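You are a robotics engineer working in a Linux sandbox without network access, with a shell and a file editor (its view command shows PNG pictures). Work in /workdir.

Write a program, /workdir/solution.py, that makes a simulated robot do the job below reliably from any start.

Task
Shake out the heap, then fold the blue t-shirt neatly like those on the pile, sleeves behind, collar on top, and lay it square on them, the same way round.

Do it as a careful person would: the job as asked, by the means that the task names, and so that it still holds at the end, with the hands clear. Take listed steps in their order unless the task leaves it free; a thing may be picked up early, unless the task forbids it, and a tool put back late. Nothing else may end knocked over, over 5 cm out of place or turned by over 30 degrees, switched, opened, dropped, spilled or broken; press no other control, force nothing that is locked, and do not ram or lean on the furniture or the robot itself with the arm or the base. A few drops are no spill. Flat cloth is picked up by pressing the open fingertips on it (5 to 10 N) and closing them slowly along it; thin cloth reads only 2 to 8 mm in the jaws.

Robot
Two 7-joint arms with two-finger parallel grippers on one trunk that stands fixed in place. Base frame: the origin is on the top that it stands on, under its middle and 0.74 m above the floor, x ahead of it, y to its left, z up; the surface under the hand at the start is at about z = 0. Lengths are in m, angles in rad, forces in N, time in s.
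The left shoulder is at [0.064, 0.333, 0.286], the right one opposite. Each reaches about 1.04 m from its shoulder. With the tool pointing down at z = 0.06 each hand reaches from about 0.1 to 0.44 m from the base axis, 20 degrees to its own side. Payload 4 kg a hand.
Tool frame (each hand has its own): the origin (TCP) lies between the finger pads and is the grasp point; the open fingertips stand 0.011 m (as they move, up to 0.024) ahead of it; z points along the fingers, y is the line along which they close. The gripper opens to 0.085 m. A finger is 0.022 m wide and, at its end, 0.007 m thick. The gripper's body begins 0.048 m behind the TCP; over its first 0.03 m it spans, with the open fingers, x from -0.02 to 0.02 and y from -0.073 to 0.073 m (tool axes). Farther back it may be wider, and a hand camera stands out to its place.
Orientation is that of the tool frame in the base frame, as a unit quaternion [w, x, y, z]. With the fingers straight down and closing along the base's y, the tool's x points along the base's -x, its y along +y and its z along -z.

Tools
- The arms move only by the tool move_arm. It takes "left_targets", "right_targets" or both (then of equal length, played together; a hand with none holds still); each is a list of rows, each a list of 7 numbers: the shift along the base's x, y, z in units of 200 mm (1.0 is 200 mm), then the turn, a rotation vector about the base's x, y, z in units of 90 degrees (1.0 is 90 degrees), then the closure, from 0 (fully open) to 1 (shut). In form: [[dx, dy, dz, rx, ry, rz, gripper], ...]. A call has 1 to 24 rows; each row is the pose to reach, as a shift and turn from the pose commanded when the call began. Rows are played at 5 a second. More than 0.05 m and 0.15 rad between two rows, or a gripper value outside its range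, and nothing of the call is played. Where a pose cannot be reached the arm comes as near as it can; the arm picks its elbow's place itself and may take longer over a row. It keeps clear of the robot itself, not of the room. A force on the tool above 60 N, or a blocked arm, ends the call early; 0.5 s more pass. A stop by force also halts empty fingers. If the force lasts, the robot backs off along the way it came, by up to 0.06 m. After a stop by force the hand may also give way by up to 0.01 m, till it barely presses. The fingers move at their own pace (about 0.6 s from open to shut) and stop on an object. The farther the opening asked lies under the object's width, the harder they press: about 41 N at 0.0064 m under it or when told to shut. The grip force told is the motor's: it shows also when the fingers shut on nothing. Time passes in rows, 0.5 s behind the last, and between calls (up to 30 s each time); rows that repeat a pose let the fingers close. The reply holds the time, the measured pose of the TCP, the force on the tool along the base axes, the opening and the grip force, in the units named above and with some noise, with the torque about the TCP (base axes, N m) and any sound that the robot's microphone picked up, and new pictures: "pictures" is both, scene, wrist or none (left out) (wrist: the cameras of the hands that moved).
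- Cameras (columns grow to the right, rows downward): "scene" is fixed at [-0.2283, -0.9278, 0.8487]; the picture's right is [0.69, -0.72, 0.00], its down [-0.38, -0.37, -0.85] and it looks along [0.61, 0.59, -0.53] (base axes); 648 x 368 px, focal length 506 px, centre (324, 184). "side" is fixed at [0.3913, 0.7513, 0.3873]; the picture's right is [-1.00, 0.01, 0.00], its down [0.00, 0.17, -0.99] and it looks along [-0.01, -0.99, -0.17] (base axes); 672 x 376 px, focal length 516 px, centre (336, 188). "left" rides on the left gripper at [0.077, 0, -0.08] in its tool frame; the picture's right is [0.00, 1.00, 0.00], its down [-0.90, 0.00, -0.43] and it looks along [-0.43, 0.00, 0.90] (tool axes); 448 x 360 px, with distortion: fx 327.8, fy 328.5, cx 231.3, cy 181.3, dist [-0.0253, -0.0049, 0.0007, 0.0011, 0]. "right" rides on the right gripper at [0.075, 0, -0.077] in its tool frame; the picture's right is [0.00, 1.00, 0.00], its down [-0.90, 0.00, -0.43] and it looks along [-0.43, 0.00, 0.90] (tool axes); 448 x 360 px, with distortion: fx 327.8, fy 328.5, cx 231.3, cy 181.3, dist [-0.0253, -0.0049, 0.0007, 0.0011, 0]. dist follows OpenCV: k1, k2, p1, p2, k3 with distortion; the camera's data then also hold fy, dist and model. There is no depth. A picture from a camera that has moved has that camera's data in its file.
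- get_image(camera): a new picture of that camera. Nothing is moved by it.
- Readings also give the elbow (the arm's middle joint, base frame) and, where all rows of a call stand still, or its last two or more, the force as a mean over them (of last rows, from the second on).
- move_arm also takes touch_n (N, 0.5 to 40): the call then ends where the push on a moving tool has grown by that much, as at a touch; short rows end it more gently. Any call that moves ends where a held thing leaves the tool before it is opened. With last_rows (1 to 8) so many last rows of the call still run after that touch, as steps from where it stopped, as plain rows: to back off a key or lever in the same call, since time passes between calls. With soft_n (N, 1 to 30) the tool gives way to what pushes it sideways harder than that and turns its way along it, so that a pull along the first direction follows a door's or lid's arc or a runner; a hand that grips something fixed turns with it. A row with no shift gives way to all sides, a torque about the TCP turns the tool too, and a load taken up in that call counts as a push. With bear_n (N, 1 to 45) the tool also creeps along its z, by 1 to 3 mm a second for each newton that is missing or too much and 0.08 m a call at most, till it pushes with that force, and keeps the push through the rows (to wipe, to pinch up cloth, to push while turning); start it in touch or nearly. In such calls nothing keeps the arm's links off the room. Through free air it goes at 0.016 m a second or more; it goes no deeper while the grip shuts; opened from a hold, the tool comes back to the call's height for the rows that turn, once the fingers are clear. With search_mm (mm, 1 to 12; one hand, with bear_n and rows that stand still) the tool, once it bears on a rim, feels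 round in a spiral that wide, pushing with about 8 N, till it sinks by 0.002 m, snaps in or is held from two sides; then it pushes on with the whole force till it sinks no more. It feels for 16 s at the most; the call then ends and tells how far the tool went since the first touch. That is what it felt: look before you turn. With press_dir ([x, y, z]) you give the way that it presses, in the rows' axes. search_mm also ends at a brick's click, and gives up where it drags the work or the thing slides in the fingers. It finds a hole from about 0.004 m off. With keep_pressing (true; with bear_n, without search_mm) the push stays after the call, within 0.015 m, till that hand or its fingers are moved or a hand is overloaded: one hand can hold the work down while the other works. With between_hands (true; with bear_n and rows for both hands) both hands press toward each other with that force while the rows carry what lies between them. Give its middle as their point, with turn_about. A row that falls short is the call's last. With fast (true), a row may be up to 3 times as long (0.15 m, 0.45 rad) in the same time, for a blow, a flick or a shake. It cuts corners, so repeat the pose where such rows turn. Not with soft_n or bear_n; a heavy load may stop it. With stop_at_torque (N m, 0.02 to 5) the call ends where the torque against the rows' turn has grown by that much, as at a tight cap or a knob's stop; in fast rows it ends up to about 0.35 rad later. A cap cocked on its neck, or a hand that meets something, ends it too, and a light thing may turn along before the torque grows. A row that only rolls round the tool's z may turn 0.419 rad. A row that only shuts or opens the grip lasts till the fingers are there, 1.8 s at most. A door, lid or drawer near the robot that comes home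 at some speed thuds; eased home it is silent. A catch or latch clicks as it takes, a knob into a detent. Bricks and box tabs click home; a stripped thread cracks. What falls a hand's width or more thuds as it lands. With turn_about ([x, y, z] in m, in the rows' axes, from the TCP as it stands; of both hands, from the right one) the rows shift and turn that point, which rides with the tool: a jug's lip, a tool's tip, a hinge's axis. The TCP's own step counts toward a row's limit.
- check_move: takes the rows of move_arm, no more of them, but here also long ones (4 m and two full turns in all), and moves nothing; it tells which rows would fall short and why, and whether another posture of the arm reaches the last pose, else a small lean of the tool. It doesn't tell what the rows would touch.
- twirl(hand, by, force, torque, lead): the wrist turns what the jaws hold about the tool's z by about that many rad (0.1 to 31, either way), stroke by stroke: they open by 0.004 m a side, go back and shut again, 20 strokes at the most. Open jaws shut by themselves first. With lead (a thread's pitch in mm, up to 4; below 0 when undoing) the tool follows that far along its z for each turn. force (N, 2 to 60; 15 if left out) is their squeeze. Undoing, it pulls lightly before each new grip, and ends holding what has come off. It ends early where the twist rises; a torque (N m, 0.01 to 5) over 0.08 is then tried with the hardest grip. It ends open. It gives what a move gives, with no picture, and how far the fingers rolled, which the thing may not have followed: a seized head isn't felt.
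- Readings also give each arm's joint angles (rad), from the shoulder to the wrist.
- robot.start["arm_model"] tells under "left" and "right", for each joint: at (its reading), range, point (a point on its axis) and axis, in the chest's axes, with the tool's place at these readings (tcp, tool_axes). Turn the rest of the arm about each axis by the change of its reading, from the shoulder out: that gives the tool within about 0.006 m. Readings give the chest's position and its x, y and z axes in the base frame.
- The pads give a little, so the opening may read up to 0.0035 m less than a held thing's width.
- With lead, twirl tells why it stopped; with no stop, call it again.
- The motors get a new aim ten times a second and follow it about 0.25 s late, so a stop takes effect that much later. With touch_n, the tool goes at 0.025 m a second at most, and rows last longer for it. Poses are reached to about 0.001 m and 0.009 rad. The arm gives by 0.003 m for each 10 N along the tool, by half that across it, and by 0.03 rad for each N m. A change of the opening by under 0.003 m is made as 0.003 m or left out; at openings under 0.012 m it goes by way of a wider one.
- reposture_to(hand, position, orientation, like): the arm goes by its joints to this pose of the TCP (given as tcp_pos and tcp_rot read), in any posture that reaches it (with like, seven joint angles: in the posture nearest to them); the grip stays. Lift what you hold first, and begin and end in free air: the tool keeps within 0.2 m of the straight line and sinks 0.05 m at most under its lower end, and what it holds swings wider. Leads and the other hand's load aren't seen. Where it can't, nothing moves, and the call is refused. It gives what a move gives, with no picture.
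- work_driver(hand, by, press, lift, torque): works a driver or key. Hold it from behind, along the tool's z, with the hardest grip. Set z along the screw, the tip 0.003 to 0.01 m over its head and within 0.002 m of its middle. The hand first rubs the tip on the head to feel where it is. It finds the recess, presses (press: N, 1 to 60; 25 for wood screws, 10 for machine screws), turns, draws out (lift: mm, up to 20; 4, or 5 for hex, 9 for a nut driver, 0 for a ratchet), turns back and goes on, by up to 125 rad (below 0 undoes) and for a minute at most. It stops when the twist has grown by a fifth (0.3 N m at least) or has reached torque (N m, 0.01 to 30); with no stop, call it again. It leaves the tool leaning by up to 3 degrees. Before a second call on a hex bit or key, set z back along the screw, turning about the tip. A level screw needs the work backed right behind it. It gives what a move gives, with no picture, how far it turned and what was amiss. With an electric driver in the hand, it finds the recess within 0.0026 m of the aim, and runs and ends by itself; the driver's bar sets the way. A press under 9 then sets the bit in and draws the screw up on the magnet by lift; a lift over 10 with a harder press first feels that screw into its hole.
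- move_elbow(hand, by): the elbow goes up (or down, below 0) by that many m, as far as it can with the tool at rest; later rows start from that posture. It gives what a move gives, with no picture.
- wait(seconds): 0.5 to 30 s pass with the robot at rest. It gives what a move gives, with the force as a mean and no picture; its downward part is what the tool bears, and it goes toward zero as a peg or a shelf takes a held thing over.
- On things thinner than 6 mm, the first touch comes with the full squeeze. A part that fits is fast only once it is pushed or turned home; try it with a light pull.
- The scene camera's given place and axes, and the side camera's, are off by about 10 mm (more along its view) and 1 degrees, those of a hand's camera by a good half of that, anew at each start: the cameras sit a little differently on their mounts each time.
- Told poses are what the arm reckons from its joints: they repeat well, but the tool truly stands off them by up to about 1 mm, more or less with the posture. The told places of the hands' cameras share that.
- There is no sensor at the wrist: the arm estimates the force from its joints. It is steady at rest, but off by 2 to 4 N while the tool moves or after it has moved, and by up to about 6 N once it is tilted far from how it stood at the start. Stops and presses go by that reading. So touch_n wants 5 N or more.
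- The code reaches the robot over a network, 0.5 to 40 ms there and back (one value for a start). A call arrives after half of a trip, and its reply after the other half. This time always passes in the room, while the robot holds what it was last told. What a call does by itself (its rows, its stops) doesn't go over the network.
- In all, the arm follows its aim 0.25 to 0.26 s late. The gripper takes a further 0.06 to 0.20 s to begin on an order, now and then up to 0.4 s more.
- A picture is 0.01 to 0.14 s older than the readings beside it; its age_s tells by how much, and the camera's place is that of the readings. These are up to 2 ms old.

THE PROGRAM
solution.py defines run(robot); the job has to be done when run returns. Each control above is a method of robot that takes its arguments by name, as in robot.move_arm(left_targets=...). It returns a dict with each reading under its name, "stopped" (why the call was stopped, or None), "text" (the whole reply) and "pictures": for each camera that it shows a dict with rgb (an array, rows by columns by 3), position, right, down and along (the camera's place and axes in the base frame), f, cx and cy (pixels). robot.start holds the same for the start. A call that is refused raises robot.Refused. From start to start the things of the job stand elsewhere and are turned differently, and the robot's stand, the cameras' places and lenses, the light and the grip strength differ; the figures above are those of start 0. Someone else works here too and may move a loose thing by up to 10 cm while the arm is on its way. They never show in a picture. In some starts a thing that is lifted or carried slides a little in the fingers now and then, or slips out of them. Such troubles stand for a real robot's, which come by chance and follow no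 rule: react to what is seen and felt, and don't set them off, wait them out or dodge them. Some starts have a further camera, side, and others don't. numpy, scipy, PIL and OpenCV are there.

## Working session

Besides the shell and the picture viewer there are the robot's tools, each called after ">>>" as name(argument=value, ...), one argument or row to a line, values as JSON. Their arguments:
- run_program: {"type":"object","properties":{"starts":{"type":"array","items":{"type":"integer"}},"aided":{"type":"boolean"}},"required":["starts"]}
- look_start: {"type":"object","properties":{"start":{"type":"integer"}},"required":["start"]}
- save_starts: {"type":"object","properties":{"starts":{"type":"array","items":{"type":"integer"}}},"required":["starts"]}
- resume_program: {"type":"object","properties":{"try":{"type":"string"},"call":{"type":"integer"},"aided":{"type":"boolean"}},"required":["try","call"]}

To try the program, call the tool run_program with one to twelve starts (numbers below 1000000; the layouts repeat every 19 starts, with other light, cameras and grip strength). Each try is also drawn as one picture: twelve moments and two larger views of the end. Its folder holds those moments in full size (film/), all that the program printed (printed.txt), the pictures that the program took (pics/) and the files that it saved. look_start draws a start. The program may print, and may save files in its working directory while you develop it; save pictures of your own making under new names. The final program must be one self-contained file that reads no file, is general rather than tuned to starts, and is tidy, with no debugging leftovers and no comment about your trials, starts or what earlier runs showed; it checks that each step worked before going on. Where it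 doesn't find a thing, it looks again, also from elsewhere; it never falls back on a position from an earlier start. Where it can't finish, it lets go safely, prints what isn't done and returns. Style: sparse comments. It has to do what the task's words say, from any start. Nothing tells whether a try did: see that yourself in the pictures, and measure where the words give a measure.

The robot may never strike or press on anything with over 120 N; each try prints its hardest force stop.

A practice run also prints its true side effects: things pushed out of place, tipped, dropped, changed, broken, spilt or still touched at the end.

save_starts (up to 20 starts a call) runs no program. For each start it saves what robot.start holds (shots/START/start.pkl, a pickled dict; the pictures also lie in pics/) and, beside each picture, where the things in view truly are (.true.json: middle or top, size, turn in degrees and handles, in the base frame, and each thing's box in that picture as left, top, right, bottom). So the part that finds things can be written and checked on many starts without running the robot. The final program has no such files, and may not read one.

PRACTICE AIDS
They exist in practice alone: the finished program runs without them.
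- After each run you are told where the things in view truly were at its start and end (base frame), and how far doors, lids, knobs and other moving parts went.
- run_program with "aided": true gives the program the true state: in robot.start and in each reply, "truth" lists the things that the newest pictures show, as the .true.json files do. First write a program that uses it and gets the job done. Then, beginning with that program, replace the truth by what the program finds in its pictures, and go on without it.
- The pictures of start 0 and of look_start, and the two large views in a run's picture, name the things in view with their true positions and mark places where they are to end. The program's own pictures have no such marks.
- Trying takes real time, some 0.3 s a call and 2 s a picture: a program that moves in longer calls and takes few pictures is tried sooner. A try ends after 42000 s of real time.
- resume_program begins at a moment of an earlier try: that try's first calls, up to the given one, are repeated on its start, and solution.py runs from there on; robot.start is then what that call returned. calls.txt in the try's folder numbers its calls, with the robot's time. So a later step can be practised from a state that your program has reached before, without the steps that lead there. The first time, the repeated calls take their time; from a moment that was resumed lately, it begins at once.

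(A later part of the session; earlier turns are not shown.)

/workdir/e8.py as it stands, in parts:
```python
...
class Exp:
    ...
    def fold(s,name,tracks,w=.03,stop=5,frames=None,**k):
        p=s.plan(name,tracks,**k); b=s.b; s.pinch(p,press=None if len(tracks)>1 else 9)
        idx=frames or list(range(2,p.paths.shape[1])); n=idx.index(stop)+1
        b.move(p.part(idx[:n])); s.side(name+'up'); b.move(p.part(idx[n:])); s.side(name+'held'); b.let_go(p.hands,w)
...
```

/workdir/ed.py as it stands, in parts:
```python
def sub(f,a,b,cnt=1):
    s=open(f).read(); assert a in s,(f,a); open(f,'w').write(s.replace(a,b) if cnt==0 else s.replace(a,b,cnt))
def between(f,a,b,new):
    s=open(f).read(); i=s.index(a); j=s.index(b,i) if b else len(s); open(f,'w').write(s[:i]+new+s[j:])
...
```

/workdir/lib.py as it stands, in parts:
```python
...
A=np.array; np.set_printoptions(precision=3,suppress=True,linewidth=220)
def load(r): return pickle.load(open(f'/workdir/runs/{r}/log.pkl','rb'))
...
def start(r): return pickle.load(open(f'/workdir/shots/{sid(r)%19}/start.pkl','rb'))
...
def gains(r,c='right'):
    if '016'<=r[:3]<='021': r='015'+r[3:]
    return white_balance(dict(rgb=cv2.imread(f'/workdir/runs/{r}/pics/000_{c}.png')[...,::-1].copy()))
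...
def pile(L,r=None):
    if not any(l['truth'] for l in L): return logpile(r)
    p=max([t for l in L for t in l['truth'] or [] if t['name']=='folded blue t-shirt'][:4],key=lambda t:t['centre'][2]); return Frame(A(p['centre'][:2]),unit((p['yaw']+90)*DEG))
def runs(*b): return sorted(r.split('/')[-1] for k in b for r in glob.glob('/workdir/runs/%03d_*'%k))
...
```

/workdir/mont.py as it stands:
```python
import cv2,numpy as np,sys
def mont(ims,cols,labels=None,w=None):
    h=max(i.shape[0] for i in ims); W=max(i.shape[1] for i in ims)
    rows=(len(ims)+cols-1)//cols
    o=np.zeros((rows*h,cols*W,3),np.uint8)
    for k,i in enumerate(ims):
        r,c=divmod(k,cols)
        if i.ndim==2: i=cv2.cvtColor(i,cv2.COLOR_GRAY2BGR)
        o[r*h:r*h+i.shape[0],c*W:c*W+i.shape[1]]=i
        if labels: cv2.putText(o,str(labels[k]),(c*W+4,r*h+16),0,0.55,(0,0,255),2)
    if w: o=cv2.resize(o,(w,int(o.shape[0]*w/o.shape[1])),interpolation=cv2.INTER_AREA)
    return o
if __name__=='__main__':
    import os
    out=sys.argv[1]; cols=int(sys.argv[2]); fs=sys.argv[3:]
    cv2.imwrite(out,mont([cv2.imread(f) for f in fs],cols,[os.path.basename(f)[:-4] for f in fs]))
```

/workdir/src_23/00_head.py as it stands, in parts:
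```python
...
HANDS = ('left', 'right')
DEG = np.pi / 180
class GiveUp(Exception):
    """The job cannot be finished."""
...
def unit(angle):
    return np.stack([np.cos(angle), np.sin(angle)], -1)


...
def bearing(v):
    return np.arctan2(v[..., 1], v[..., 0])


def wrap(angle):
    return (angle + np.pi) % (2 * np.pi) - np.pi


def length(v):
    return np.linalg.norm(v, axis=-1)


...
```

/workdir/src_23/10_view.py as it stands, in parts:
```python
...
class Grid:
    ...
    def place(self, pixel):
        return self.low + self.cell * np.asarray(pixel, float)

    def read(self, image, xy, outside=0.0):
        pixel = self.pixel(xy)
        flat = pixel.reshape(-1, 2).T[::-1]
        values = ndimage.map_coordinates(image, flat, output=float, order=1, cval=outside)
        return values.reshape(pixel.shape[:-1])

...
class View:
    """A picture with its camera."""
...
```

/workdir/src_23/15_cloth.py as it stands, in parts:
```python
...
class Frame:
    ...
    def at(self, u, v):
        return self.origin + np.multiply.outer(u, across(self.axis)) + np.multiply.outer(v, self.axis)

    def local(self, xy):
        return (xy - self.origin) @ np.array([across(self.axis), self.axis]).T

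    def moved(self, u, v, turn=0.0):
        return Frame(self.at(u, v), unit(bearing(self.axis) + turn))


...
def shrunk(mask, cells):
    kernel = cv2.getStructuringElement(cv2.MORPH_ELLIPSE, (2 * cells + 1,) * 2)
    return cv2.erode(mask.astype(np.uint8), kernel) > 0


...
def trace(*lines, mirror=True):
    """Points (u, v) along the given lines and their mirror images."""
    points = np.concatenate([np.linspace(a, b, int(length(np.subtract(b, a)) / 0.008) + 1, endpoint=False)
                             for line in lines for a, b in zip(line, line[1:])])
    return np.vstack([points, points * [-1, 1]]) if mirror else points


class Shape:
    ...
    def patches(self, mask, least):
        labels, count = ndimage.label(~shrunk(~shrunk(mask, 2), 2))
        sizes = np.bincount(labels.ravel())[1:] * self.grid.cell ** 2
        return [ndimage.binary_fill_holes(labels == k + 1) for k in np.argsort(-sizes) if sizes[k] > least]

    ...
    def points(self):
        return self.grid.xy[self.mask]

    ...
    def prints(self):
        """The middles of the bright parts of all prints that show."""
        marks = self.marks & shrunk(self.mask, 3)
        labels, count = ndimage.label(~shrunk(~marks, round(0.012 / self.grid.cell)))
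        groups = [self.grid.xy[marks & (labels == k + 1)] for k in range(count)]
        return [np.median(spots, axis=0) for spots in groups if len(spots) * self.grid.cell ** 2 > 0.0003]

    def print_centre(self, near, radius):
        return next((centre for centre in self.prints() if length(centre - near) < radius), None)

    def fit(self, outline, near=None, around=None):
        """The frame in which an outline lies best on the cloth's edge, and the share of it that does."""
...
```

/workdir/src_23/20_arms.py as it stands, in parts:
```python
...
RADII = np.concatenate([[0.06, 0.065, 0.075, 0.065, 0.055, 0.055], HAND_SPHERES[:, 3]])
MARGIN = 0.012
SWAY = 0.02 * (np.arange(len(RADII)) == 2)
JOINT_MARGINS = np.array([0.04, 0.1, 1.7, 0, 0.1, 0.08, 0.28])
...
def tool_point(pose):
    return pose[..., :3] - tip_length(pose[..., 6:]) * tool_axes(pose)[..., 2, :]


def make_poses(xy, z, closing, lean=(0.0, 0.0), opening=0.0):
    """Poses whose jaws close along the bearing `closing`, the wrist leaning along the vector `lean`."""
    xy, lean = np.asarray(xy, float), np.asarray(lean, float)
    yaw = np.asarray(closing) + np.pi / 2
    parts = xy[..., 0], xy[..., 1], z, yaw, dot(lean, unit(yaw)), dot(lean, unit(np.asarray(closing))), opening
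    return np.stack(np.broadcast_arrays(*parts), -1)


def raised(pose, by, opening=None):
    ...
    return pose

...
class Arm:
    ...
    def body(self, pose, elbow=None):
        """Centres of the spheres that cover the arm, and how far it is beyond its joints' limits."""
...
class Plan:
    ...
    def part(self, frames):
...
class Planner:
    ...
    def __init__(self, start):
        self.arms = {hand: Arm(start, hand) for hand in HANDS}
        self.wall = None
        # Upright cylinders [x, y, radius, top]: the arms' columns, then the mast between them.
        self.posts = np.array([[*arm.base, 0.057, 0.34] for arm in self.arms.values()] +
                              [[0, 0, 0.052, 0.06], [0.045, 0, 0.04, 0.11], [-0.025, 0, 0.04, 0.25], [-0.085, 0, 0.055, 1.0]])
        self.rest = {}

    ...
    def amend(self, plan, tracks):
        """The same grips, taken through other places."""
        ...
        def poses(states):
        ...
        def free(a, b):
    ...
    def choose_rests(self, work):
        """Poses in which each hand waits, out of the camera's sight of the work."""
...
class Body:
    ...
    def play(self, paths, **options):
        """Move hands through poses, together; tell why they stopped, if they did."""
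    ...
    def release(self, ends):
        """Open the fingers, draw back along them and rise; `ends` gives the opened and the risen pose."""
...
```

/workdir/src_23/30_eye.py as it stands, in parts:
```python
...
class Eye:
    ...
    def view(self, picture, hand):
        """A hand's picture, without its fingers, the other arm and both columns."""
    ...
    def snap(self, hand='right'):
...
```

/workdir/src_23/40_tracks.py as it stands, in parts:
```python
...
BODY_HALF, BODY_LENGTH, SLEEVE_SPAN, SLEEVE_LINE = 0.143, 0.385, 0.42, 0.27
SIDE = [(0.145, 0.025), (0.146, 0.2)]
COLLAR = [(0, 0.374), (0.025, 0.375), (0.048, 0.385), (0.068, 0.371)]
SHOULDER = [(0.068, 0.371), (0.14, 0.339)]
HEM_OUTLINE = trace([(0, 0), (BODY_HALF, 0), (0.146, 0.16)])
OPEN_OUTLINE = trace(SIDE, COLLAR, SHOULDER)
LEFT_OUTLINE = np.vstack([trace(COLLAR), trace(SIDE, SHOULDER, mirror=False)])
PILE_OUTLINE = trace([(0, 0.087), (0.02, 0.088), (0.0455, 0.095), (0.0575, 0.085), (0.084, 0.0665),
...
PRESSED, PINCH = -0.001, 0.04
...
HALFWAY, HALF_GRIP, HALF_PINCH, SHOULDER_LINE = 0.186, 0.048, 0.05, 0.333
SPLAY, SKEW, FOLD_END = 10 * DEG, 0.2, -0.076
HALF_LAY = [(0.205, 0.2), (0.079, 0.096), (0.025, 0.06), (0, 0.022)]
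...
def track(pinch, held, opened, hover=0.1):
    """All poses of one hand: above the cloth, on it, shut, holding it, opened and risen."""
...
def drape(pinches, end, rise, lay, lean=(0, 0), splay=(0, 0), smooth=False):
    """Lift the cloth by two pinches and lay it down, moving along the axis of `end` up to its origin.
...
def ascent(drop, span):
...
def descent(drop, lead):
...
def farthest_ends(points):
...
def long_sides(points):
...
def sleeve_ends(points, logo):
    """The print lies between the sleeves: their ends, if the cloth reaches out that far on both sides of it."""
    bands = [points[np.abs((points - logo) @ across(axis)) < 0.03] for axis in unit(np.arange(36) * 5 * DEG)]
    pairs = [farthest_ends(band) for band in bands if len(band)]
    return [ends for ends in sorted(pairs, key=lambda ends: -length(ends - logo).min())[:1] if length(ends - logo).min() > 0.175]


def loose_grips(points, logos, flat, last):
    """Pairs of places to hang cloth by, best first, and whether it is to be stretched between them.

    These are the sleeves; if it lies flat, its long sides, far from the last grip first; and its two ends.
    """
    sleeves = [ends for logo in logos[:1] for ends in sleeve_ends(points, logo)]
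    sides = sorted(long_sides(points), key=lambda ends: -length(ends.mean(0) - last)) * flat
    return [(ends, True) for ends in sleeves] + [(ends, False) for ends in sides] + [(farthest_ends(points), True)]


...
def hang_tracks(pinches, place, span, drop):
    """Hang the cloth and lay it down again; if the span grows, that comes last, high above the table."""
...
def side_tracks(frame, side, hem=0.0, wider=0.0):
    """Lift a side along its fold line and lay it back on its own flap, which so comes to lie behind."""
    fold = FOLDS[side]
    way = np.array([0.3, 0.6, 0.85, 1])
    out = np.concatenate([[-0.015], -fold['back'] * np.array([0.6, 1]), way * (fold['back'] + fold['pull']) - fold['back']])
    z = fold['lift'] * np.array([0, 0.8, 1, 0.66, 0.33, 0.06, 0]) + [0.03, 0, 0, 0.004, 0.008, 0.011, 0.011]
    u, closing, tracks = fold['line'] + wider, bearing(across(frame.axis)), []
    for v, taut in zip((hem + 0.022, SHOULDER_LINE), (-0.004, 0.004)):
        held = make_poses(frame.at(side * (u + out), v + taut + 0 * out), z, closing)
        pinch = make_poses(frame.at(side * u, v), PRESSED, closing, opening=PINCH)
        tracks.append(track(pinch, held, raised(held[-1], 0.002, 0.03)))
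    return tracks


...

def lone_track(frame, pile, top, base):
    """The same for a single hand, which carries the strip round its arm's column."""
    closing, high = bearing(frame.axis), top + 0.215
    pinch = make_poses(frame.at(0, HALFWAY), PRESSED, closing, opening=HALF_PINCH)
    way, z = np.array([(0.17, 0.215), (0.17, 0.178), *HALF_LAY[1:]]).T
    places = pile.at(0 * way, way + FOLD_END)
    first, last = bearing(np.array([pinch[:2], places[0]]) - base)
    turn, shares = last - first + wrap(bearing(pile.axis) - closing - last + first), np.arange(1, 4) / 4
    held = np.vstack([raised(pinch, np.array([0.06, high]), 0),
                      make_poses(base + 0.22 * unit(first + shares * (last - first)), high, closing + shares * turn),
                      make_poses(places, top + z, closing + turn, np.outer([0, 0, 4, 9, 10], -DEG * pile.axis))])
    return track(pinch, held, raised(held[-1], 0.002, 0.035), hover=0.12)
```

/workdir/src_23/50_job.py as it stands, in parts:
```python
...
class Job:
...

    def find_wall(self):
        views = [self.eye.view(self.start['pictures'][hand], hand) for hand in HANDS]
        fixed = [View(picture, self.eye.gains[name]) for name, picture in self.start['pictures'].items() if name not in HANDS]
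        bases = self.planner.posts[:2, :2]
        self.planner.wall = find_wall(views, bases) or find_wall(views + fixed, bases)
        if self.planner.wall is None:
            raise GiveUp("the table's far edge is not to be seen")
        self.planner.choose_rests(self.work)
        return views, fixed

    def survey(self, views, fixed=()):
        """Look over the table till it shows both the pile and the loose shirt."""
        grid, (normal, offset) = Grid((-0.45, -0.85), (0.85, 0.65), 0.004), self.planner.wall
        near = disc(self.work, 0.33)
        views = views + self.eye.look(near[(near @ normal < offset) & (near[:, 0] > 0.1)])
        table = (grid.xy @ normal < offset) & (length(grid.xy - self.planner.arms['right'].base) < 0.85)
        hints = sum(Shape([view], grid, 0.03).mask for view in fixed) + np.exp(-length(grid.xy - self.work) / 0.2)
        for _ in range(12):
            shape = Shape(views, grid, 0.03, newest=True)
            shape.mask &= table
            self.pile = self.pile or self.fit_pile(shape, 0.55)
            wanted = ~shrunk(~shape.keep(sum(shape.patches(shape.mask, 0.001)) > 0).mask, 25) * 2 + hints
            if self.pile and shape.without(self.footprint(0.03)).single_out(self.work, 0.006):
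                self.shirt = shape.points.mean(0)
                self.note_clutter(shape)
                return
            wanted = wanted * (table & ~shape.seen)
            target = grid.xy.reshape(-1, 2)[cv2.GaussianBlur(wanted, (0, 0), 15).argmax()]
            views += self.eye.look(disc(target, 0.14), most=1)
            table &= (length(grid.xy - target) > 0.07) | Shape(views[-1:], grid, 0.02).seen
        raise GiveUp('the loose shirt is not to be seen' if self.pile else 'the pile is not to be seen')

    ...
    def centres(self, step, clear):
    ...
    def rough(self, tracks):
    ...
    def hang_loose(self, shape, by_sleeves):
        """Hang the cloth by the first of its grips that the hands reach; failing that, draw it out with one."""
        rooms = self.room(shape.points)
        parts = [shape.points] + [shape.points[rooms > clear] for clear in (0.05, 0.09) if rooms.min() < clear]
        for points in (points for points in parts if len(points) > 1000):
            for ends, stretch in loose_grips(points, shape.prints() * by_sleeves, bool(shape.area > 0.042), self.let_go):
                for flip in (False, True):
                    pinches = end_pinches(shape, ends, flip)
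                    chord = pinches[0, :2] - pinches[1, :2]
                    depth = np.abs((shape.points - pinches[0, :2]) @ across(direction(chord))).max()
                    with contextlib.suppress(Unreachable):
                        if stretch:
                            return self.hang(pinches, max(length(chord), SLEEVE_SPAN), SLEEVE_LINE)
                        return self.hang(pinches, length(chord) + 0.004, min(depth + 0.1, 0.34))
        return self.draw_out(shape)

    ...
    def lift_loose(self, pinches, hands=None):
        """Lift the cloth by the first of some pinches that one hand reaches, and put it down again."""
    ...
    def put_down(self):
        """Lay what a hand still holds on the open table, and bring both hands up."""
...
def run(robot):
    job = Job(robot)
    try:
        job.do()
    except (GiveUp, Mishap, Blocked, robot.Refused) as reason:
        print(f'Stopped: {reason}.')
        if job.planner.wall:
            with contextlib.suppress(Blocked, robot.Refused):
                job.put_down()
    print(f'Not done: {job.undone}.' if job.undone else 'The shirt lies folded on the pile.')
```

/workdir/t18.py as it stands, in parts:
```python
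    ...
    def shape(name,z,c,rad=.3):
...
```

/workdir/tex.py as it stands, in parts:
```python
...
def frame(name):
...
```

```bash
cd /workdir && python3 - <<'E'
from ed import *
sub(T,"OPEN_OUTLINE = trace(SIDE, COLLAR, SHOULDER)\n","OPEN_OUTLINE, TOP_OUTLINE = trace(SIDE, COLLAR, SHOULDER), trace(COLLAR, SHOULDER)\n")
between(T,"def lone_track",None,'''def lone_track(frame, pile, top, base):
    """The same for a single hand, which carries the strip round its arm's column."""
    closing, high = bearing(frame.axis), top + 0.245
    pinch = make_poses(frame.at(0, HALFWAY), PRESSED, closing, opening=HALF_PINCH)
    way, z = np.array([(0.17, 0.245), (0.17, 0.215), (0.17, 0.178), *HALF_LAY[1:]]).T
    places = pile.at(0 * way, way + FOLD_END)
    first, last = bearing(np.array([pinch[:2], places[0]]) - base)
    turn, shares = last - first + wrap(bearing(pile.axis) - closing - last + first), np.arange(1, 4) / 4
    held = np.vstack([raised(pinch, high, 0),
                      make_poses(base + 0.22 * unit(first + shares * (last - first)), high, closing + shares * turn),
                      make_poses(places, top + z, closing + turn, np.outer([0, 0, 0, 4, 9, 10], -DEG * pile.axis))])
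    return track(pinch, held, raised(held[-1], 0.002, 0.035), hover=0.12)
''')
sub(J,'''                with contextlib.suppress(Unreachable):
                    if whole > 0.75 and shape.print_centre(frame.at(0, 0.265), 0.05) is None:
                        sleeves = shape.points[np.abs(frame.local(shape.points)[:, 1] - SLEEVE_LINE) < 0.03]
''','''                upper, shoulders = (frame, 1) if whole > 0.75 else shape.fit(TOP_OUTLINE)
                with contextlib.suppress(Unreachable):
                    if shoulders > 0.95 and shape.print_centre(upper.at(0, 0.265), 0.05) is None:
                        sleeves = shape.points[np.abs(upper.local(shape.points)[:, 1] - SLEEVE_LINE) < 0.03]
''')
E
grep -n "self.stacking(place), \[" src/50_job.py; sed -n 1,80p fake.py; time sh dry.sh
```

```text
139:        steps = [(lambda: self.stacking(place), [1, 4, 5, 6, 9, 12]),
import sys,os,pickle,glob,json,time,numpy as np
from scipy.spatial.transform import Rotation as Rot
from kin import Arm
class Refused(Exception): pass
class Fake:
    Refused=Refused
    def __init__(s,sid):
        s.start=pickle.load(open(f'/workdir/shots/{sid%19}/start.pkl','rb')); s.t=0
        s.wall=pickle.load(open('/workdir/walls.pkl','rb'))[sid%19]
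        s.start['truth']=[t for f in glob.glob(f'/workdir/shots/{sid%19}/pics/*.true.json') for j in [json.load(open(f))] for t in (j if isinstance(j,list) else j['things'])]
        s.arm={h:Arm(s.start,h) for h in('left','right')}
        s.q={h:np.array(s.start[h+'_joint angles']) for h in s.arm}
        s.cmd={h:s.arm[h].fk(s.q[h])[:2] for h in s.arm}; s.n=0; s.msg={}
    def ik(s,h,P,R,it=3):
        a=s.arm[h];q=s.q[h]
        for _ in range(it):
            p,r,pts,ax=a.fk(q)
            J=np.vstack([np.cross(ax,p-pts).T,ax.T]); e=np.r_[P-p,Rot.from_matrix(R@r.T).as_rotvec()]
            q=q+J.T@np.linalg.solve(J@J.T+1e-3*np.eye(6),e)
        s.q[h]=q
    def reply(s):
        r=dict(stopped=None,text='',time_s=s.t,pictures={})
        for h in s.arm:
            p,R,P,A=s.arm[h].fk(s.q[h]);x,y,z,w=Rot.from_matrix(R).as_quat()
            r.update({h+'_tcp_pos':np.round(p,4).tolist(),h+'_tcp_rot':[w,x,y,z],h+'_contact_force':[0,0,0],h+'_grip_width':.005,h+'_joint angles':s.q[h].round(2).tolist(),h+'_elbow':P[3]})
        return r
    def move_arm(s,left_targets=None,right_targets=None,fast=False,**kw):
        T={h:np.array(t) for h,t in(('left',left_targets),('right',right_targets)) if t}
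        n=len(next(iter(T.values()))); assert n<=24; s.n+=1
        base=dict(s.cmd)
        for i in range(n):
            for h,t in T.items():
                P=base[h][0]+t[i,:3]*.2; R=Rot.from_rotvec(t[i,3:6]*np.pi/2).as_matrix()@base[h][1]
                k=3 if fast else 1
                assert np.linalg.norm(P-s.cmd[h][0])<=.05*k+1e-6,('step',s.n,i)
                assert np.linalg.norm(Rot.from_matrix(R@s.cmd[h][1].T).as_rotvec())<=.15*k+1e-6,('turn',s.n,i)
                s.cmd[h]=P,R; s.ik(h,P,R)
                a=s.arm[h]; over=np.maximum(s.q[h]-a.hi,a.lo-s.q[h])
                if over.max()>0: key=h[0]+'j%d'%(over.argmax()+1); s.msg[key]=max(s.msg.get(key,(0,)),(round(float(over.max()),2),s.n))
                d=s.wall[1]-a.fk(s.q[h])[2][3,:2]@s.wall[0]
                if d<.11: key=h[0]+'wall'; s.msg[key]=min(s.msg.get(key,(1,)),(round(float(d),3),s.n))
            S=[s.spheres(h) for h in s.arm]; RD=s.g['RADII']; G=(np.linalg.norm(S[0][:,None]-S[1],axis=-1)-RD-RD[:,None])[:9,:9].min()
            s.msg['gap']=min(s.msg.get('gap',(1,)),(round(float(G),3),s.n))
        s.t+=n*.2+.5
        return s.reply()
    def spheres(s,h):
        p,R,P,Ax=s.arm[h].fk(s.q[h]); sh=np.array([*P[0,:2],P[1,2]]); el,wr=P[3],P[5]
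        return np.vstack([[el+k*(sh-el) for k in(.55,.25)],[el+k*(wr-el) for k in(0,.33,.66,1)],p+s.g['HAND_SPHERES'][:,:3]@R.T])
    def move_elbow(s,hand,by):
        a=s.arm[hand]; s.n+=1; s.t+=1.5
        for _ in range(40):
            p,r,pts,ax=a.fk(s.q[hand]); J=np.vstack([np.cross(ax,p-pts).T,ax.T]); nv=np.linalg.svd(J)[2][-1]
            g=(np.cross(ax,pts[3]-pts)[:3,2]@nv[:3]); s.q[hand]=s.q[hand]+nv*np.clip(g*5,-.05,.05); s.ik(hand,*s.cmd[hand],1)
        return s.reply()
    def reposture_to(s,hand,position,orientation,like):
        s.q[hand]=np.array(like,float); w,x,y,z=orientation; R=Rot.from_quat([x,y,z,w]).as_matrix()
        s.ik(hand,np.array(position),R,30); s.cmd[hand]=np.array(position),R; s.t+=2; s.n+=1; s.msg['rep']=s.msg.get('rep',0)+1
        return s.reply()
    def setup(s,g):
        s.g=g; F=g['Frame']; T=s.start['truth']; u=g['unit']
        s.tex=pickle.load(open('/workdir/tex.pkl','rb'))
        m=s.tex['s2'][1]; m[:,:100]=False; m[:470,:148]=False
        p=max([t for t in T if t['name']=='folded blue t-shirt'] or [dict(centre=[-.14,-.38,.03],yaw=-90)],key=lambda t:t['centre'][2]); s.pile=F(np.array(p['centre'][:2]),u((p['yaw']+90)*np.pi/180))
        t=[t for t in T if t['name']=='blue t-shirt'][0]; C=np.array(t['own_corners'])[:,:2]; ax=g['direction'](np.array(t['neck'][:2])-C[:2].mean(0))
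        s.state=('heap',F(np.array(t['centre'][:2]),ax))
        s.mount={}
        for h in s.arm:
            pic=s.start['pictures'][h]; p,R=s.cmd[h]; s.mount[h]=(R.T@(np.array(pic['position'])-p),np.array([pic[k] for k in('right','down','along')])@R)
        J=g['Job']
        def after(name,f):
            old=getattr(J,name)
            def new(job,*a,**k):
                f(job,*a,**k); return old(job,*a,**k)
            setattr(J,name,new)
        def laid(job,plan):
            mid=plan.paths[:,:,:2].mean(0); ax=g['direction'](mid[12]-mid[9])
            s.state=('s1',F(mid[12],ax).moved(0,-.27)) if g['DEV']['action'].startswith('s1') else ('s2',F(mid[12],-ax).moved(0,-.047))
        after('shake',laid)
        def carried(job,plan,frames,**k):
            a=g['DEV']['action']
Stopped: the loose shirt is not to be seen.
Not done: the shirt is not neatly folded and stacked.
0 0 sim 207 s cpu 29 {'gap': (0.047, 97), 'rep': 7} ['0.0', '0.5', '0.0', '0.0', '0.2', '0.0', '0.0']
Stopped: the loose shirt is not to be seen.
Not done: the shirt is not neatly folded and stacked.
1 1 sim 190 s cpu 22 {'rep': 8, 'gap': (0.015, 42)} ['0.2', '2.4', '0.0', '0.0', '0.0', '0.0', '0.0']
Stopped: the loose shirt is not to be seen.
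Not done: the shirt is not neatly folded and stacked.
2 2 sim 196 s cpu 22 {'rep': 6, 'gap': (0.024, 86)} ['0.4', '0.5', '0.0', '0.0', '0.1', '0.0', '0.0']
Stopped: the loose shirt is not to be seen.
Not done: the shirt is not neatly folded and stacked.
3 3 sim 198 s cpu 29 {'rep': 6, 'gap': (0.027, 61)} ['0.0', '0.0', '0.0', '0.1', '0.2', '0.0', '0.0']
Stopped: the loose shirt is not to be seen.
Not done: the shirt is not neatly folded and stacked.
4 4 sim 216 s cpu 30 {'rep': 7, 'gap': (0.017, 100), 'lwall': (0.105, 55)} ['0.0', '0.3', '0.0', '0.0', '0.1', '0.0', '0.0']
Stopped: the loose shirt is not to be seen.
Not done: the shirt is not neatly folded and stacked.
5 5 sim 184 s cpu 26 {'rep': 8, 'gap': (0.016, 93), 'lwall': (0.103, 31)} ['0.4', '0.4', '0.0', '0.0', '0.0', '0.2', '0.2']
Stopped: the loose shirt is not to be seen.
Not done: the shirt is not neatly folded and stacked.
6 6 sim 315 s cpu 36 {'rep': 34, 'gap': (0.005, 70)} ['2.5', '3.5', '0.0', '0.0', '0.0', '0.1', '0.0']
Stopped: the loose shirt is not to be seen.
Not done: the shirt is not neatly folded and stacked.
7 7 sim 206 s cpu 25 {'rep': 12, 'gap': (0.018, 17), 'lwall': (0.104, 39)} ['0.0', '0.1', '0.0', '0.8', '0.9', '0.0', '0.0']
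Stopped: the loose shirt is not to be seen.
Not done: the shirt is not neatly folded and stacked.
8 8 sim 180 s cpu 25 {'gap': (0.025, 44), 'rep': 3, 'lwall': (0.093, 71)} ['0.0', '0.1', '0.0', '0.0', '0.1', '0.0', '0.0']
Stopped: the loose shirt is not to be seen.
Not done: the shirt is not neatly folded and stacked.
9 9 sim 188 s cpu 21 {'gap': (0.025, 91), 'lwall': (0.102, 24), 'rep': 2} ['0.0', '0.3', '0.0', '0.0', '0.1', '0.0', '0.0']
Stopped: the loose shirt is not to be seen.
Not done: the shirt is not neatly folded and stacked.
10 10 sim 196 s cpu 22 {'rep': 6, 'gap': (0.024, 90), 'lwall': (0.108, 30), 'rj4': (0.0, 44)} ['0.3', '0.5', '0.0', '0.0', '0.1', '0.0', '0.0']
Stopped: the loose shirt is not to be seen.
Not done: the shirt is not neatly folded and stacked.
11 11 sim 183 s cpu 22 {'gap': (0.029, 91), 'lwall': (0.106, 17), 'rep': 4} ['0.0', '0.5', '0.0', '0.0', '0.1', '0.0', '0.0']
Stopped: the loose shirt is not to be seen.
Not done: the shirt is not neatly folded and stacked.
12 12 sim 213 s cpu 30 {'rep': 10, 'gap': (0.015, 53), 'lwall': (0.102, 55)} ['0.1', '0.2', '0.0', '0.0', '0.0', '0.0', '1.6']
Stopped: the loose shirt is not to be seen.
Not done: the shirt is not neatly folded and stacked.
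13 13 sim 204 s cpu 27 {'gap': (0.023, 42), 'lwall': (0.102, 37), 'rep': 7} ['0.0', '0.1', '0.0', '0.0', '0.0', '0.0', '0.6']
Stopped: the loose shirt is not to be seen.
Not done: the shirt is not neatly folded and stacked.
14 14 sim 193 s cpu 26 {'gap': (0.016, 83), 'rep': 4, 'lwall': (0.108, 54)} ['0.0', '0.4', '0.0', '0.0', '0.1', '0.0', '0.0']
Stopped: the loose shirt is not to be seen.
Not done: the shirt is not neatly folded and stacked.
15 15 sim 210 s cpu 36 {'gap': (0.063, 135), 'rep': 7} ['0.1', '0.1', '0.0', '0.1', '0.4', '0.0', '0.0']
Stopped: the loose shirt is not to be seen.
Not done: the shirt is not neatly folded and stacked.
16 16 sim 194 s cpu 24 {'rep': 5, 'gap': (0.015, 87), 'lwall': (0.103, 20)} ['0.0', '0.5', '0.0', '0.0', '0.1', '0.0', '0.0']
Stopped: the loose shirt is not to be seen.
Not done: the shirt is not neatly folded and stacked.
17 17 sim 208 s cpu 22 {'rep': 8, 'gap': (0.015, 17)} ['0.1', '0.5', '0.0', '0.0', '0.2', '0.0', '0.0']
Stopped: the loose shirt is not to be seen.
Not done: the shirt is not neatly folded and stacked.
18 18 sim 224 s cpu 30 {'gap': (0.02, 65), 'rep': 12} ['0.0', '0.3', '0.0', '0.0', '0.1', '0.0', '0.0']
real	4m27.517s
user	7m10.224s
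sys	0m10.201s
```

```bash
cd /workdir && grep -l "MOVED True" runs/*/log.txt; echo; awk 'length>120{print FILENAME":"FNR": "length": "$0}' src/[0-5]*.py; cat src/[0-5]*.py > /tmp/final.py; python3 -m pyflakes /tmp/final.py 2>&1 | head; python3 - <<'E'
import ast,re,collections
s=open('/tmp/final.py').read(); t=ast.parse(s)
names=collections.Counter(re.findall(r'[A-Za-z_]\w*',s))
defs=[n.name for n in ast.walk(t) if isinstance(n,(ast.FunctionDef,ast.ClassDef))]+[x.id for n in t.body if isinstance(n,ast.Assign) for tt in n.targets for x in ast.walk(tt) if isinstance(x,ast.Name)]
print([d for d in defs if names[d]<2])
for f in ast.walk(t):
    if isinstance(f,ast.FunctionDef):
        st={n.id for n in ast.walk(f) if isinstance(n,ast.Name) and isinstance(n.ctx,ast.Store)}|{a.arg for a in f.args.args}
        ld={n.id for n in ast.walk(f) if isinstance(n,ast.Name) and isinstance(n.ctx,ast.Load)}
        if st-ld-{'_'}: print(f.name,st-ld)
att=collections.Counter(n.attr for n in ast.walk(t) if isinstance(n,ast.Attribute) and isinstance(n.ctx,ast.Load))
print({n.attr for n in ast.walk(t) if isinstance(n,ast.Attribute) and isinstance(n.ctx,ast.Store) and not att[n.attr]})
E
```

```text
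src/15_cloth.py:60: 129:         corners = cv2.goodFeaturesToTrack(images[first], 50, 0.01, 9, mask=(inner[first] & border).astype(np.uint8), blockSize=9)
src/15_cloth.py:64: 136:             patch, window = (picture[y - r:y + r + 1, x - r:x + r + 1] for picture, r in ((images[first], half), (image, half + reach)))
src/20_arms.py:58: 124:     return np.maximum(length(np.diff(tool_point(path), axis=0)) / 0.047, (turns[1:].inv() * turns[:-1]).magnitude() / 0.142)
src/20_arms.py:129: 123:         return np.array([self.sense * azimuth, upper, 0, wrap(fore - upper), -self.sense * twist, bend, self.sense * spin])
src/20_arms.py:180: 126:                               [[0, 0, 0.052, 0.06], [0.045, 0, 0.04, 0.11], [-0.025, 0, 0.04, 0.25], [-0.085, 0, 0.055, 1.0]])
src/20_arms.py:311: 128:             vias = first + shares * (last - first) + spread * random.normal(0, [0.35, 0.08, 0.06, 0.4, 0.2, 0.2, 0], (80, 2, 7))
src/20_arms.py:320: 131:                 links.append([tree[k] + [via] if good else None for k, via, good in zip(nearest, vias, free(tips[nearest], vias))])
src/20_arms.py:337: 125:             nearness = np.maximum(0.46 - 0.4 * np.minimum(centres[..., 2], 0.5) - length(centres[..., :2] - work), 0).max(-1)
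src/20_arms.py:340: 137:             self.rest[hand] = poses[np.argmin(strain + 30 * (nearness + room + between) + 2 * np.abs(turn) + np.abs(pitch) - 3 * radius)]
src/40_tracks.py:48: 127:         held = make_poses(middles + sign * outward * spans[:, None] / 2, heights, closing + share * (turn + squaring), leaning)
src/40_tracks.py:81: 129:     return [ends for ends in sorted(pairs, key=lambda ends: -length(ends - logo).min())[:1] if length(ends - logo).min() > 0.175]
src/40_tracks.py:135: 124:     return drape(pinches, place.moved(0, gathered, np.pi), ascent(drop, 2 * u[1] + 0.004), descent(drop, 0.04), smooth=True)
src/40_tracks.py:142: 124:     out = np.concatenate([[-0.015], -fold['back'] * np.array([0.6, 1]), way * (fold['back'] + fold['pull']) - fold['back']])
src/40_tracks.py:163: 121:     rise = [(0, 0.06, 2 * HALF_GRIP), (0, 0.205, 2 * HALF_GRIP), (0.33, high, span), (0.67, high, span), (1, high, span)]
src/50_job.py:17: 126:         fixed = [View(picture, self.eye.gains[name]) for name, picture in self.start['pictures'].items() if name not in HANDS]
src/50_job.py:141: 121:                  (lambda: (side_tracks(place, -1), None), [1, 5, 9]), (lambda: (side_tracks(place, 1), None), [1, 5, 9])]
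src/50_job.py:204: 124:             self.body.release({hand: (raised(self.body.pose[hand], 0, PINCH), pose) for hand, pose in plan.part(0).items()})
src/50_job.py:226: 134:             options += [(self.rough(hang_tracks(pinches, places[k], span, drop)) + (max(0.035 - rooms[k], 0) / 0.012) ** 2, places[k])
src/50_job.py:240: 122:             plan = self.planner.amend(plan, hang_tracks(pinches, places[k].moved(0, drop - longer), taut - 0.015, longer))
src/50_job.py:262: 121:             for ends, stretch in loose_grips(points, shape.prints() * by_sleeves, bool(shape.area > 0.042), self.let_go):
src/50_job.py:279: 121:         self.lift_loose([make_poses(xy, PRESSED, closing, opening=PINCH) for xy in places for closing in (0, np.pi / 2)])
python3.13: No module named pyflakes
['run']
patches {'count'}
set()
```

```bash
cd /workdir && cat > t72.py <<'E'
from lib import *
for r in runs(15,22,23):
    L=load(r); hp=[];pl=[]
    for l in L:
        for t in l['truth'] or []:
            if t['name']=='blue t-shirt' and l['n']<= [x['n'] for x in L if x['name']=='chk'][0]+1: hp.append(t['centre'][:2])
        p=[t for t in l['truth'] or [] if t['name']=='folded blue t-shirt']
        if p: pl.append(max(p,key=lambda t:t['centre'][2])['centre'][:2])
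    if hp: print(r,'heap moved %.3f'%length(A(hp)-hp[0]).max(),'pile moved %.3f'%length(A(pl)-pl[0]).max(), [l for l in open(f'runs/{r}/printed.txt').read().split('\n') if l][:3])
E
python3 t72.py
```

```text
015_start589 heap moved 0.000 pile moved 0.000 ['The shirt lies folded on the pile.']
015_start590 heap moved 0.000 pile moved 0.000 ['Starting anew: a pose is out of reach.', 'The shirt lies folded on the pile.']
015_start592 heap moved 0.000 pile moved 0.000 ['The shirt lies folded on the pile.']
015_start593 heap moved 0.000 pile moved 0.000 ['The shirt lies folded on the pile.']
015_start596 heap moved 0.000 pile moved 0.000 ['Not done: the shirt lies on the pile, but it is larger than those on the pile.']
015_start597 heap moved 0.000 pile moved 0.000 ['The shirt lies folded on the pile.']
015_start598 heap moved 0.000 pile moved 0.000 ['The shirt lies folded on the pile.']
015_start601 heap moved 0.000 pile moved 0.008 ['The shirt lies folded on the pile.']
015_start604 heap moved 0.000 pile moved 0.000 ['The shirt lies folded on the pile.']
015_start605 heap moved 0.000 pile moved 0.000 ['The shirt lies folded on the pile.']
015_start606 heap moved 0.000 pile moved 0.004 ['Starting anew: a pose is out of reach.', 'The shirt lies folded on the pile.']
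015_start607 heap moved 0.000 pile moved 0.000 ['Not done: the shirt lies on the pile, but it is larger than those on the pile and it is not square on the pile.']
022_start608 heap moved 0.000 pile moved 0.000 ['The shirt lies folded on the pile.']
022_start609 heap moved 0.000 pile moved 0.010 ['Folding it anew: the shirt lies on the pile, but forced.', 'Starting anew: the hands cannot follow the way that the cloth must go.', 'Starting anew: the hands cannot follow the way that the cloth must go.']
022_start610 heap moved 0.000 pile moved 0.000 ['The shirt lies folded on the pile.']
022_start611 heap moved 0.000 pile moved 0.000 ['The shirt lies folded on the pile.']Traceback (most recent call last):
  File "/workdir/t72.py", line 6, in <module>
    if t['name']=='blue t-shirt' and l['n']<= [x['n'] for x in L if x['name']=='chk'][0]+1: hp.append(t['centre'][:2])
                                              ~~~~~~~~~~~~~~~~~~~~~~~~~~~~~~~~~~~~~~~^^^
IndexError: list index out of range
```

```bash
cd /workdir && python3 - <<'E'
from ed import *
sub(C,"""        corners = cv2.goodFeaturesToTrack(images[first], 50, 0.01, 9, mask=(inner[first] & border).astype(np.uint8), blockSize=9)
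""","""        usable = (inner[first] & border).astype(np.uint8)
        corners = cv2.goodFeaturesToTrack(images[first], 50, 0.01, 9, mask=usable, blockSize=9)
""")
sub(C,"""            patch, window = (picture[y - r:y + r + 1, x - r:x + r + 1] for picture, r in ((images[first], half), (image, half + reach)))
""","""            patch, window = (picture[y - r:y + r + 1, x - r:x + r + 1]
                             for picture, r in ((images[first], half), (image, half + reach)))
""")
sub(C,"labels, count = ndimage.label(~shrunk(~shrunk(mask, 2), 2))","labels, _ = ndimage.label(~shrunk(~shrunk(mask, 2), 2))")
sub(R,"""    return np.maximum(length(np.diff(tool_point(path), axis=0)) / 0.047, (turns[1:].inv() * turns[:-1]).magnitude() / 0.142)
""","""    shifts, angles = length(np.diff(tool_point(path), axis=0)), (turns[1:].inv() * turns[:-1]).magnitude()
    return np.maximum(shifts / 0.047, angles / 0.142)
""")
sub(R,"""        return np.array([self.sense * azimuth, upper, 0, wrap(fore - upper), -self.sense * twist, bend, self.sense * spin])
""","""        sense = self.sense
        return np.array([sense * azimuth, upper, 0, wrap(fore - upper), -sense * twist, bend, sense * spin])
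""")
sub(R,"""        self.wall = None
        # Upright cylinders [x, y, radius, top]: the arms' columns, then the mast between them.
        self.posts = np.array([[*arm.base, 0.057, 0.34] for arm in self.arms.values()] +
                              [[0, 0, 0.052, 0.06], [0.045, 0, 0.04, 0.11], [-0.025, 0, 0.04, 0.25], [-0.085, 0, 0.055, 1.0]])
""","""        self.wall = unit(0.0), np.inf
        self.posts = np.array([[*arm.base, *COLUMN] for arm in self.arms.values()] + MAST)
""")
sub(R,"MARGIN = 0.012\n","""# Upright cylinders [x, y, radius, top] stand for the arms' columns and the mast between them.
COLUMN = [0.057, 0.34]
MAST = [[0, 0, 0.052, 0.06], [0.045, 0, 0.04, 0.11], [-0.025, 0, 0.04, 0.25], [-0.085, 0, 0.055, 1.0]]
MARGIN = 0.012
""")
sub(R,"""            vias = first + shares * (last - first) + spread * random.normal(0, [0.35, 0.08, 0.06, 0.4, 0.2, 0.2, 0], (80, 2, 7))
""","""            scatter = random.normal(0, [0.35, 0.08, 0.06, 0.4, 0.2, 0.2, 0], (80, 2, 7))
            vias = first + shares * (last - first) + spread * scatter
""")
sub(R,"""                links.append([tree[k] + [via] if good else None for k, via, good in zip(nearest, vias, free(tips[nearest], vias))])
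""","""                links.append([tree[k] + [via] if good else None
                              for k, via, good in zip(nearest, vias, free(tips[nearest], vias))])
""")
sub(R,"""            nearness = np.maximum(0.46 - 0.4 * np.minimum(centres[..., 2], 0.5) - length(centres[..., :2] - work), 0).max(-1)
""","""            sight = 0.46 - 0.4 * np.minimum(centres[..., 2], 0.5)
            nearness = np.maximum(sight - length(centres[..., :2] - work), 0).max(-1)
""")
sub(R,"""            self.rest[hand] = poses[np.argmin(strain + 30 * (nearness + room + between) + 2 * np.abs(turn) + np.abs(pitch) - 3 * radius)]
""","""            costs = strain + 30 * (nearness + room + between) + 2 * np.abs(turn) + np.abs(pitch) - 3 * radius
            self.rest[hand] = poses[costs.argmin()]
""")
sub(T,"""        held = make_poses(middles + sign * outward * spans[:, None] / 2, heights, closing + share * (turn + squaring), leaning)
""","""        places = middles + sign * outward * spans[:, None] / 2
        held = make_poses(places, heights, closing + share * (turn + squaring), leaning)
""")
sub(T,"""    pairs = [farthest_ends(band) for band in bands if len(band)]
    return [ends for ends in sorted(pairs, key=lambda ends: -length(ends - logo).min())[:1] if length(ends - logo).min() > 0.175]
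""","""    pairs = sorted((farthest_ends(band) for band in bands if len(band)), key=lambda ends: -length(ends - logo).min())
    return [ends for ends in pairs[:1] if length(ends - logo).min() > 0.175]
""")
sub(T,"""    return drape(pinches, place.moved(0, gathered, np.pi), ascent(drop, 2 * u[1] + 0.004), descent(drop, 0.04), smooth=True)
""","""    rise = ascent(drop, 2 * u[1] + 0.004)
    return drape(pinches, place.moved(0, gathered, np.pi), rise, descent(drop, 0.04), smooth=True)
""")
sub(T,"""    way = np.array([0.3, 0.6, 0.85, 1])
    out = np.concatenate([[-0.015], -fold['back'] * np.array([0.6, 1]), way * (fold['back'] + fold['pull']) - fold['back']])
""","""    way = np.array([0.3, 0.6, 0.85, 1]) * (fold['back'] + fold['pull'])
    out = np.concatenate([[-0.015], -fold['back'] * np.array([0.6, 1]), way - fold['back']])
""")
sub(T,"""    rise = [(0, 0.06, 2 * HALF_GRIP), (0, 0.205, 2 * HALF_GRIP), (0.33, high, span), (0.67, high, span), (1, high, span)]
""","""    rise = [(0, z, 2 * HALF_GRIP) for z in (0.06, 0.205)] + [(share, high, span) for share in (0.33, 0.67, 1)]
""")
between(J,"    def find_wall(self):","    def survey",'''    def find_wall(self):
        """Find the wall behind the table, if need be with the hands' cameras turned this way and that."""
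        pictures, bases = self.start['pictures'], self.planner.posts[:2, :2]
        views = [self.eye.view(pictures[hand], hand) for hand in HANDS]
        fixed = [View(pictures[name], self.eye.gains[name]) for name in pictures if name not in HANDS]
        for turn in (0.5, -1.0, 0.5):
            wall = find_wall(views, bases) or find_wall(views + fixed, bases)
            if wall:
                self.planner.wall = wall
                self.planner.choose_rests(self.work)
                return views, fixed
            self.body.play({hand: pose + turn * np.eye(7)[3] for hand, pose in self.body.pose.items()}, touch_n=10)
            views += [self.eye.snap(hand) for hand in HANDS]
        raise GiveUp("the table's far edge is not to be seen")

''')
sub(J,"""                 (lambda: (side_tracks(place, -1), None), [1, 5, 9]), (lambda: (side_tracks(place, 1), None), [1, 5, 9])]
""","""                 (lambda: (side_tracks(place, -1), None), [1, 5, 9]),
                 (lambda: (side_tracks(place, 1), None), [1, 5, 9])]
""")
sub(J,"""            self.body.release({hand: (raised(self.body.pose[hand], 0, PINCH), pose) for hand, pose in plan.part(0).items()})
""","""            self.body.release({hand: (raised(self.body.pose[hand], 0, PINCH), above)
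                               for hand, above in plan.part(0).items()})
""")
sub(J,"""            options += [(self.rough(hang_tracks(pinches, places[k], span, drop)) + (max(0.035 - rooms[k], 0) / 0.012) ** 2, places[k])
""","""            cramped = (np.maximum(0.035 - rooms, 0) / 0.012) ** 2
            options += [(self.rough(hang_tracks(pinches, places[k], span, drop)) + cramped[k], places[k])
""")
sub(J,"""            plan = self.planner.amend(plan, hang_tracks(pinches, places[k].moved(0, drop - longer), taut - 0.015, longer))
""","""            tracks = hang_tracks(pinches, places[k].moved(0, drop - longer), taut - 0.015, longer)
            plan = self.planner.amend(plan, tracks)
""")
sub(J,"""        for points in (points for points in parts if len(points) > 1000):
            for ends, stretch in loose_grips(points, shape.prints() * by_sleeves, bool(shape.area > 0.042), self.let_go):
""","""        logos = shape.prints() if by_sleeves else []
        for points in (points for points in parts if len(points) > 1000):
            for ends, stretch in loose_grips(points, logos, shape.area > 0.042, self.let_go):
""")
sub(T,"sides = sorted(long_sides(points), key=lambda ends: -length(ends.mean(0) - last)) * flat","sides = sorted(long_sides(points), key=lambda ends: -length(ends.mean(0) - last)) if flat else []")
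sub(J,"""        self.lift_loose([make_poses(xy, PRESSED, closing, opening=PINCH) for xy in places for closing in (0, np.pi / 2)])
""","""        self.lift_loose([make_poses(xy, PRESSED, turn, opening=PINCH) for xy in places for turn in (0, np.pi / 2)])
""")
sub(J,"""        if job.planner.wall:
            with contextlib.suppress(Blocked, robot.Refused):
                job.put_down()
""","""        with contextlib.suppress(Blocked, robot.Refused):
            job.put_down()
""")
import glob
for f in sorted(glob.glob('src/[0-5]*.py')):
    s=open(f).read().strip('\n')+'\n'
    open(f,'w').write(s if f.endswith('50_job.py') else s+'\n\n')
E
awk 'length>120{print FILENAME":"FNR": "length": "$0}' src/[0-5]*.py; cat src/[0-5]*.py > /tmp/final.py; grep -n -B3 -A3 '^# -----' /tmp/final.py; wc /tmp/final.py; sed -n 80,140p fake.py
```

```text
69-    return np.concatenate([xy, np.broadcast_to(z, xy.shape[:-1])[..., None]], -1)
70-
71-
72:# ---------------------------------------------------------------- pictures
73-
74-class Grid:
75-    """A raster over the table: columns along x, rows along y."""
--
211-    return (unit(angles[k]), offsets[j]) if votes[k, j] > 5 else None
212-
213-
214:# ---------------------------------------------------------------- cloth in pictures
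215-
216-@dataclass
217-class Frame:
--
428-        return np.percentile(inside, [0.3, 99.7]) if len(inside) else np.zeros(2)
429-
430-
431:# ---------------------------------------------------------------- arms
432-# A pose is [x, y, z, yaw, pitch, roll, opening]. The place is that of the fingertips, yaw is the
433-# bearing of the camera's side of the hand, and pitch leans the wrist toward that side.
434-
--
923-        self.play(leaving)
924-
925-
926:# ---------------------------------------------------------------- looking
927-
928-class Eye:
929-    """The right hand's camera."""
--
1012-    return points[length(points - centre) < radius]
1013-
1014-
1015:# ---------------------------------------------------------------- the shirt and its handling
1016-# The shirt's frame has its origin in the middle of the hem; the pile's in its own middle.
1017-
1018-BODY_HALF, BODY_LENGTH, SLEEVE_SPAN, SLEEVE_LINE = 0.143, 0.385, 0.42, 0.27
--
1194-    return track(pinch, held, raised(held[-1], 0.002, 0.035), hover=0.12)
1195-
1196-
1197:# ---------------------------------------------------------------- the job
1198-
1199-class Job:
1200-    def __init__(self, robot):
 1687 10133 86856 /tmp/final.py
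            a=g['DEV']['action']
            if a.startswith('side'): s.state=(a[:5],s.state[1])
            if a.startswith('end'): s.state=('end',s.pile)
        after('carry',carried)
    def get_image(s,camera):
        import cv2
        s.n+=1; pic=dict(s.start['pictures'][camera]); g=s.g
        if camera in s.arm:
            p,R=s.cmd[camera]; o,A=s.mount[camera]; pic['position']=p+R@o; pic['right'],pic['down'],pic['along']=A@R.T
            v=g['View'](pic); rays=v.rays(np.indices((360,448))[::-1].transpose(1,2,0))
            hit=lambda z:(v.position+rays*((z-v.position[2])/np.minimum(rays[...,2:],-1e-3)))[...,:2]
            d=hit(0)@s.wall[0]-s.wall[1]
            im=np.where((np.abs(d)<.003)[...,None],60,np.where((d>0)[...,None],150,np.array([125,116,95]))).astype('u1')
            for name,F in sorted([('pile',s.pile),s.state],key=lambda e:s.tex[e[0]][2]):
                t,m,z=s.tex[name]; q=((F.local(hit(z))+(.3,.2))*1000).astype('f4')
                im=np.where(cv2.remap(m.astype('u1'),q,None,cv2.INTER_NEAREST)[...,None]>0,cv2.remap(t,q,None,cv2.INTER_LINEAR),im)
            pic['rgb']=np.clip(im/g['white_balance'](s.start['pictures'][camera])*(1,1,1.06),0,255).astype('u1')
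        return dict(pictures={camera:pic})
    def wait(s,seconds): s.t+=seconds; return s.reply()
if __name__=='__main__':
    src=open('/workdir/solution.py').read()
    for sid in map(int,sys.argv[1:]):
        d=f'/tmp/dry/{sid}'; os.makedirs(d,exist_ok=True); os.chdir(d); open('log.txt','w')
        os.environ['SID']=str(sid); g={'__name__':'__main__'}; exec(compile(src,'/workdir/solution.py','exec'),g); f=Fake(sid); f.setup(g); t=time.time()
        try: g['run'](f)
        except Exception as e:
            import traceback; print(traceback.format_exc()[-600:])
        print(sid,sid%19,'sim %.0f s cpu %.0f'%(f.t,time.time()-t),f.msg,[l.split('strain')[1].split()[0] for l in open('log.txt') if l.startswith('PLAN')],flush=True)
```

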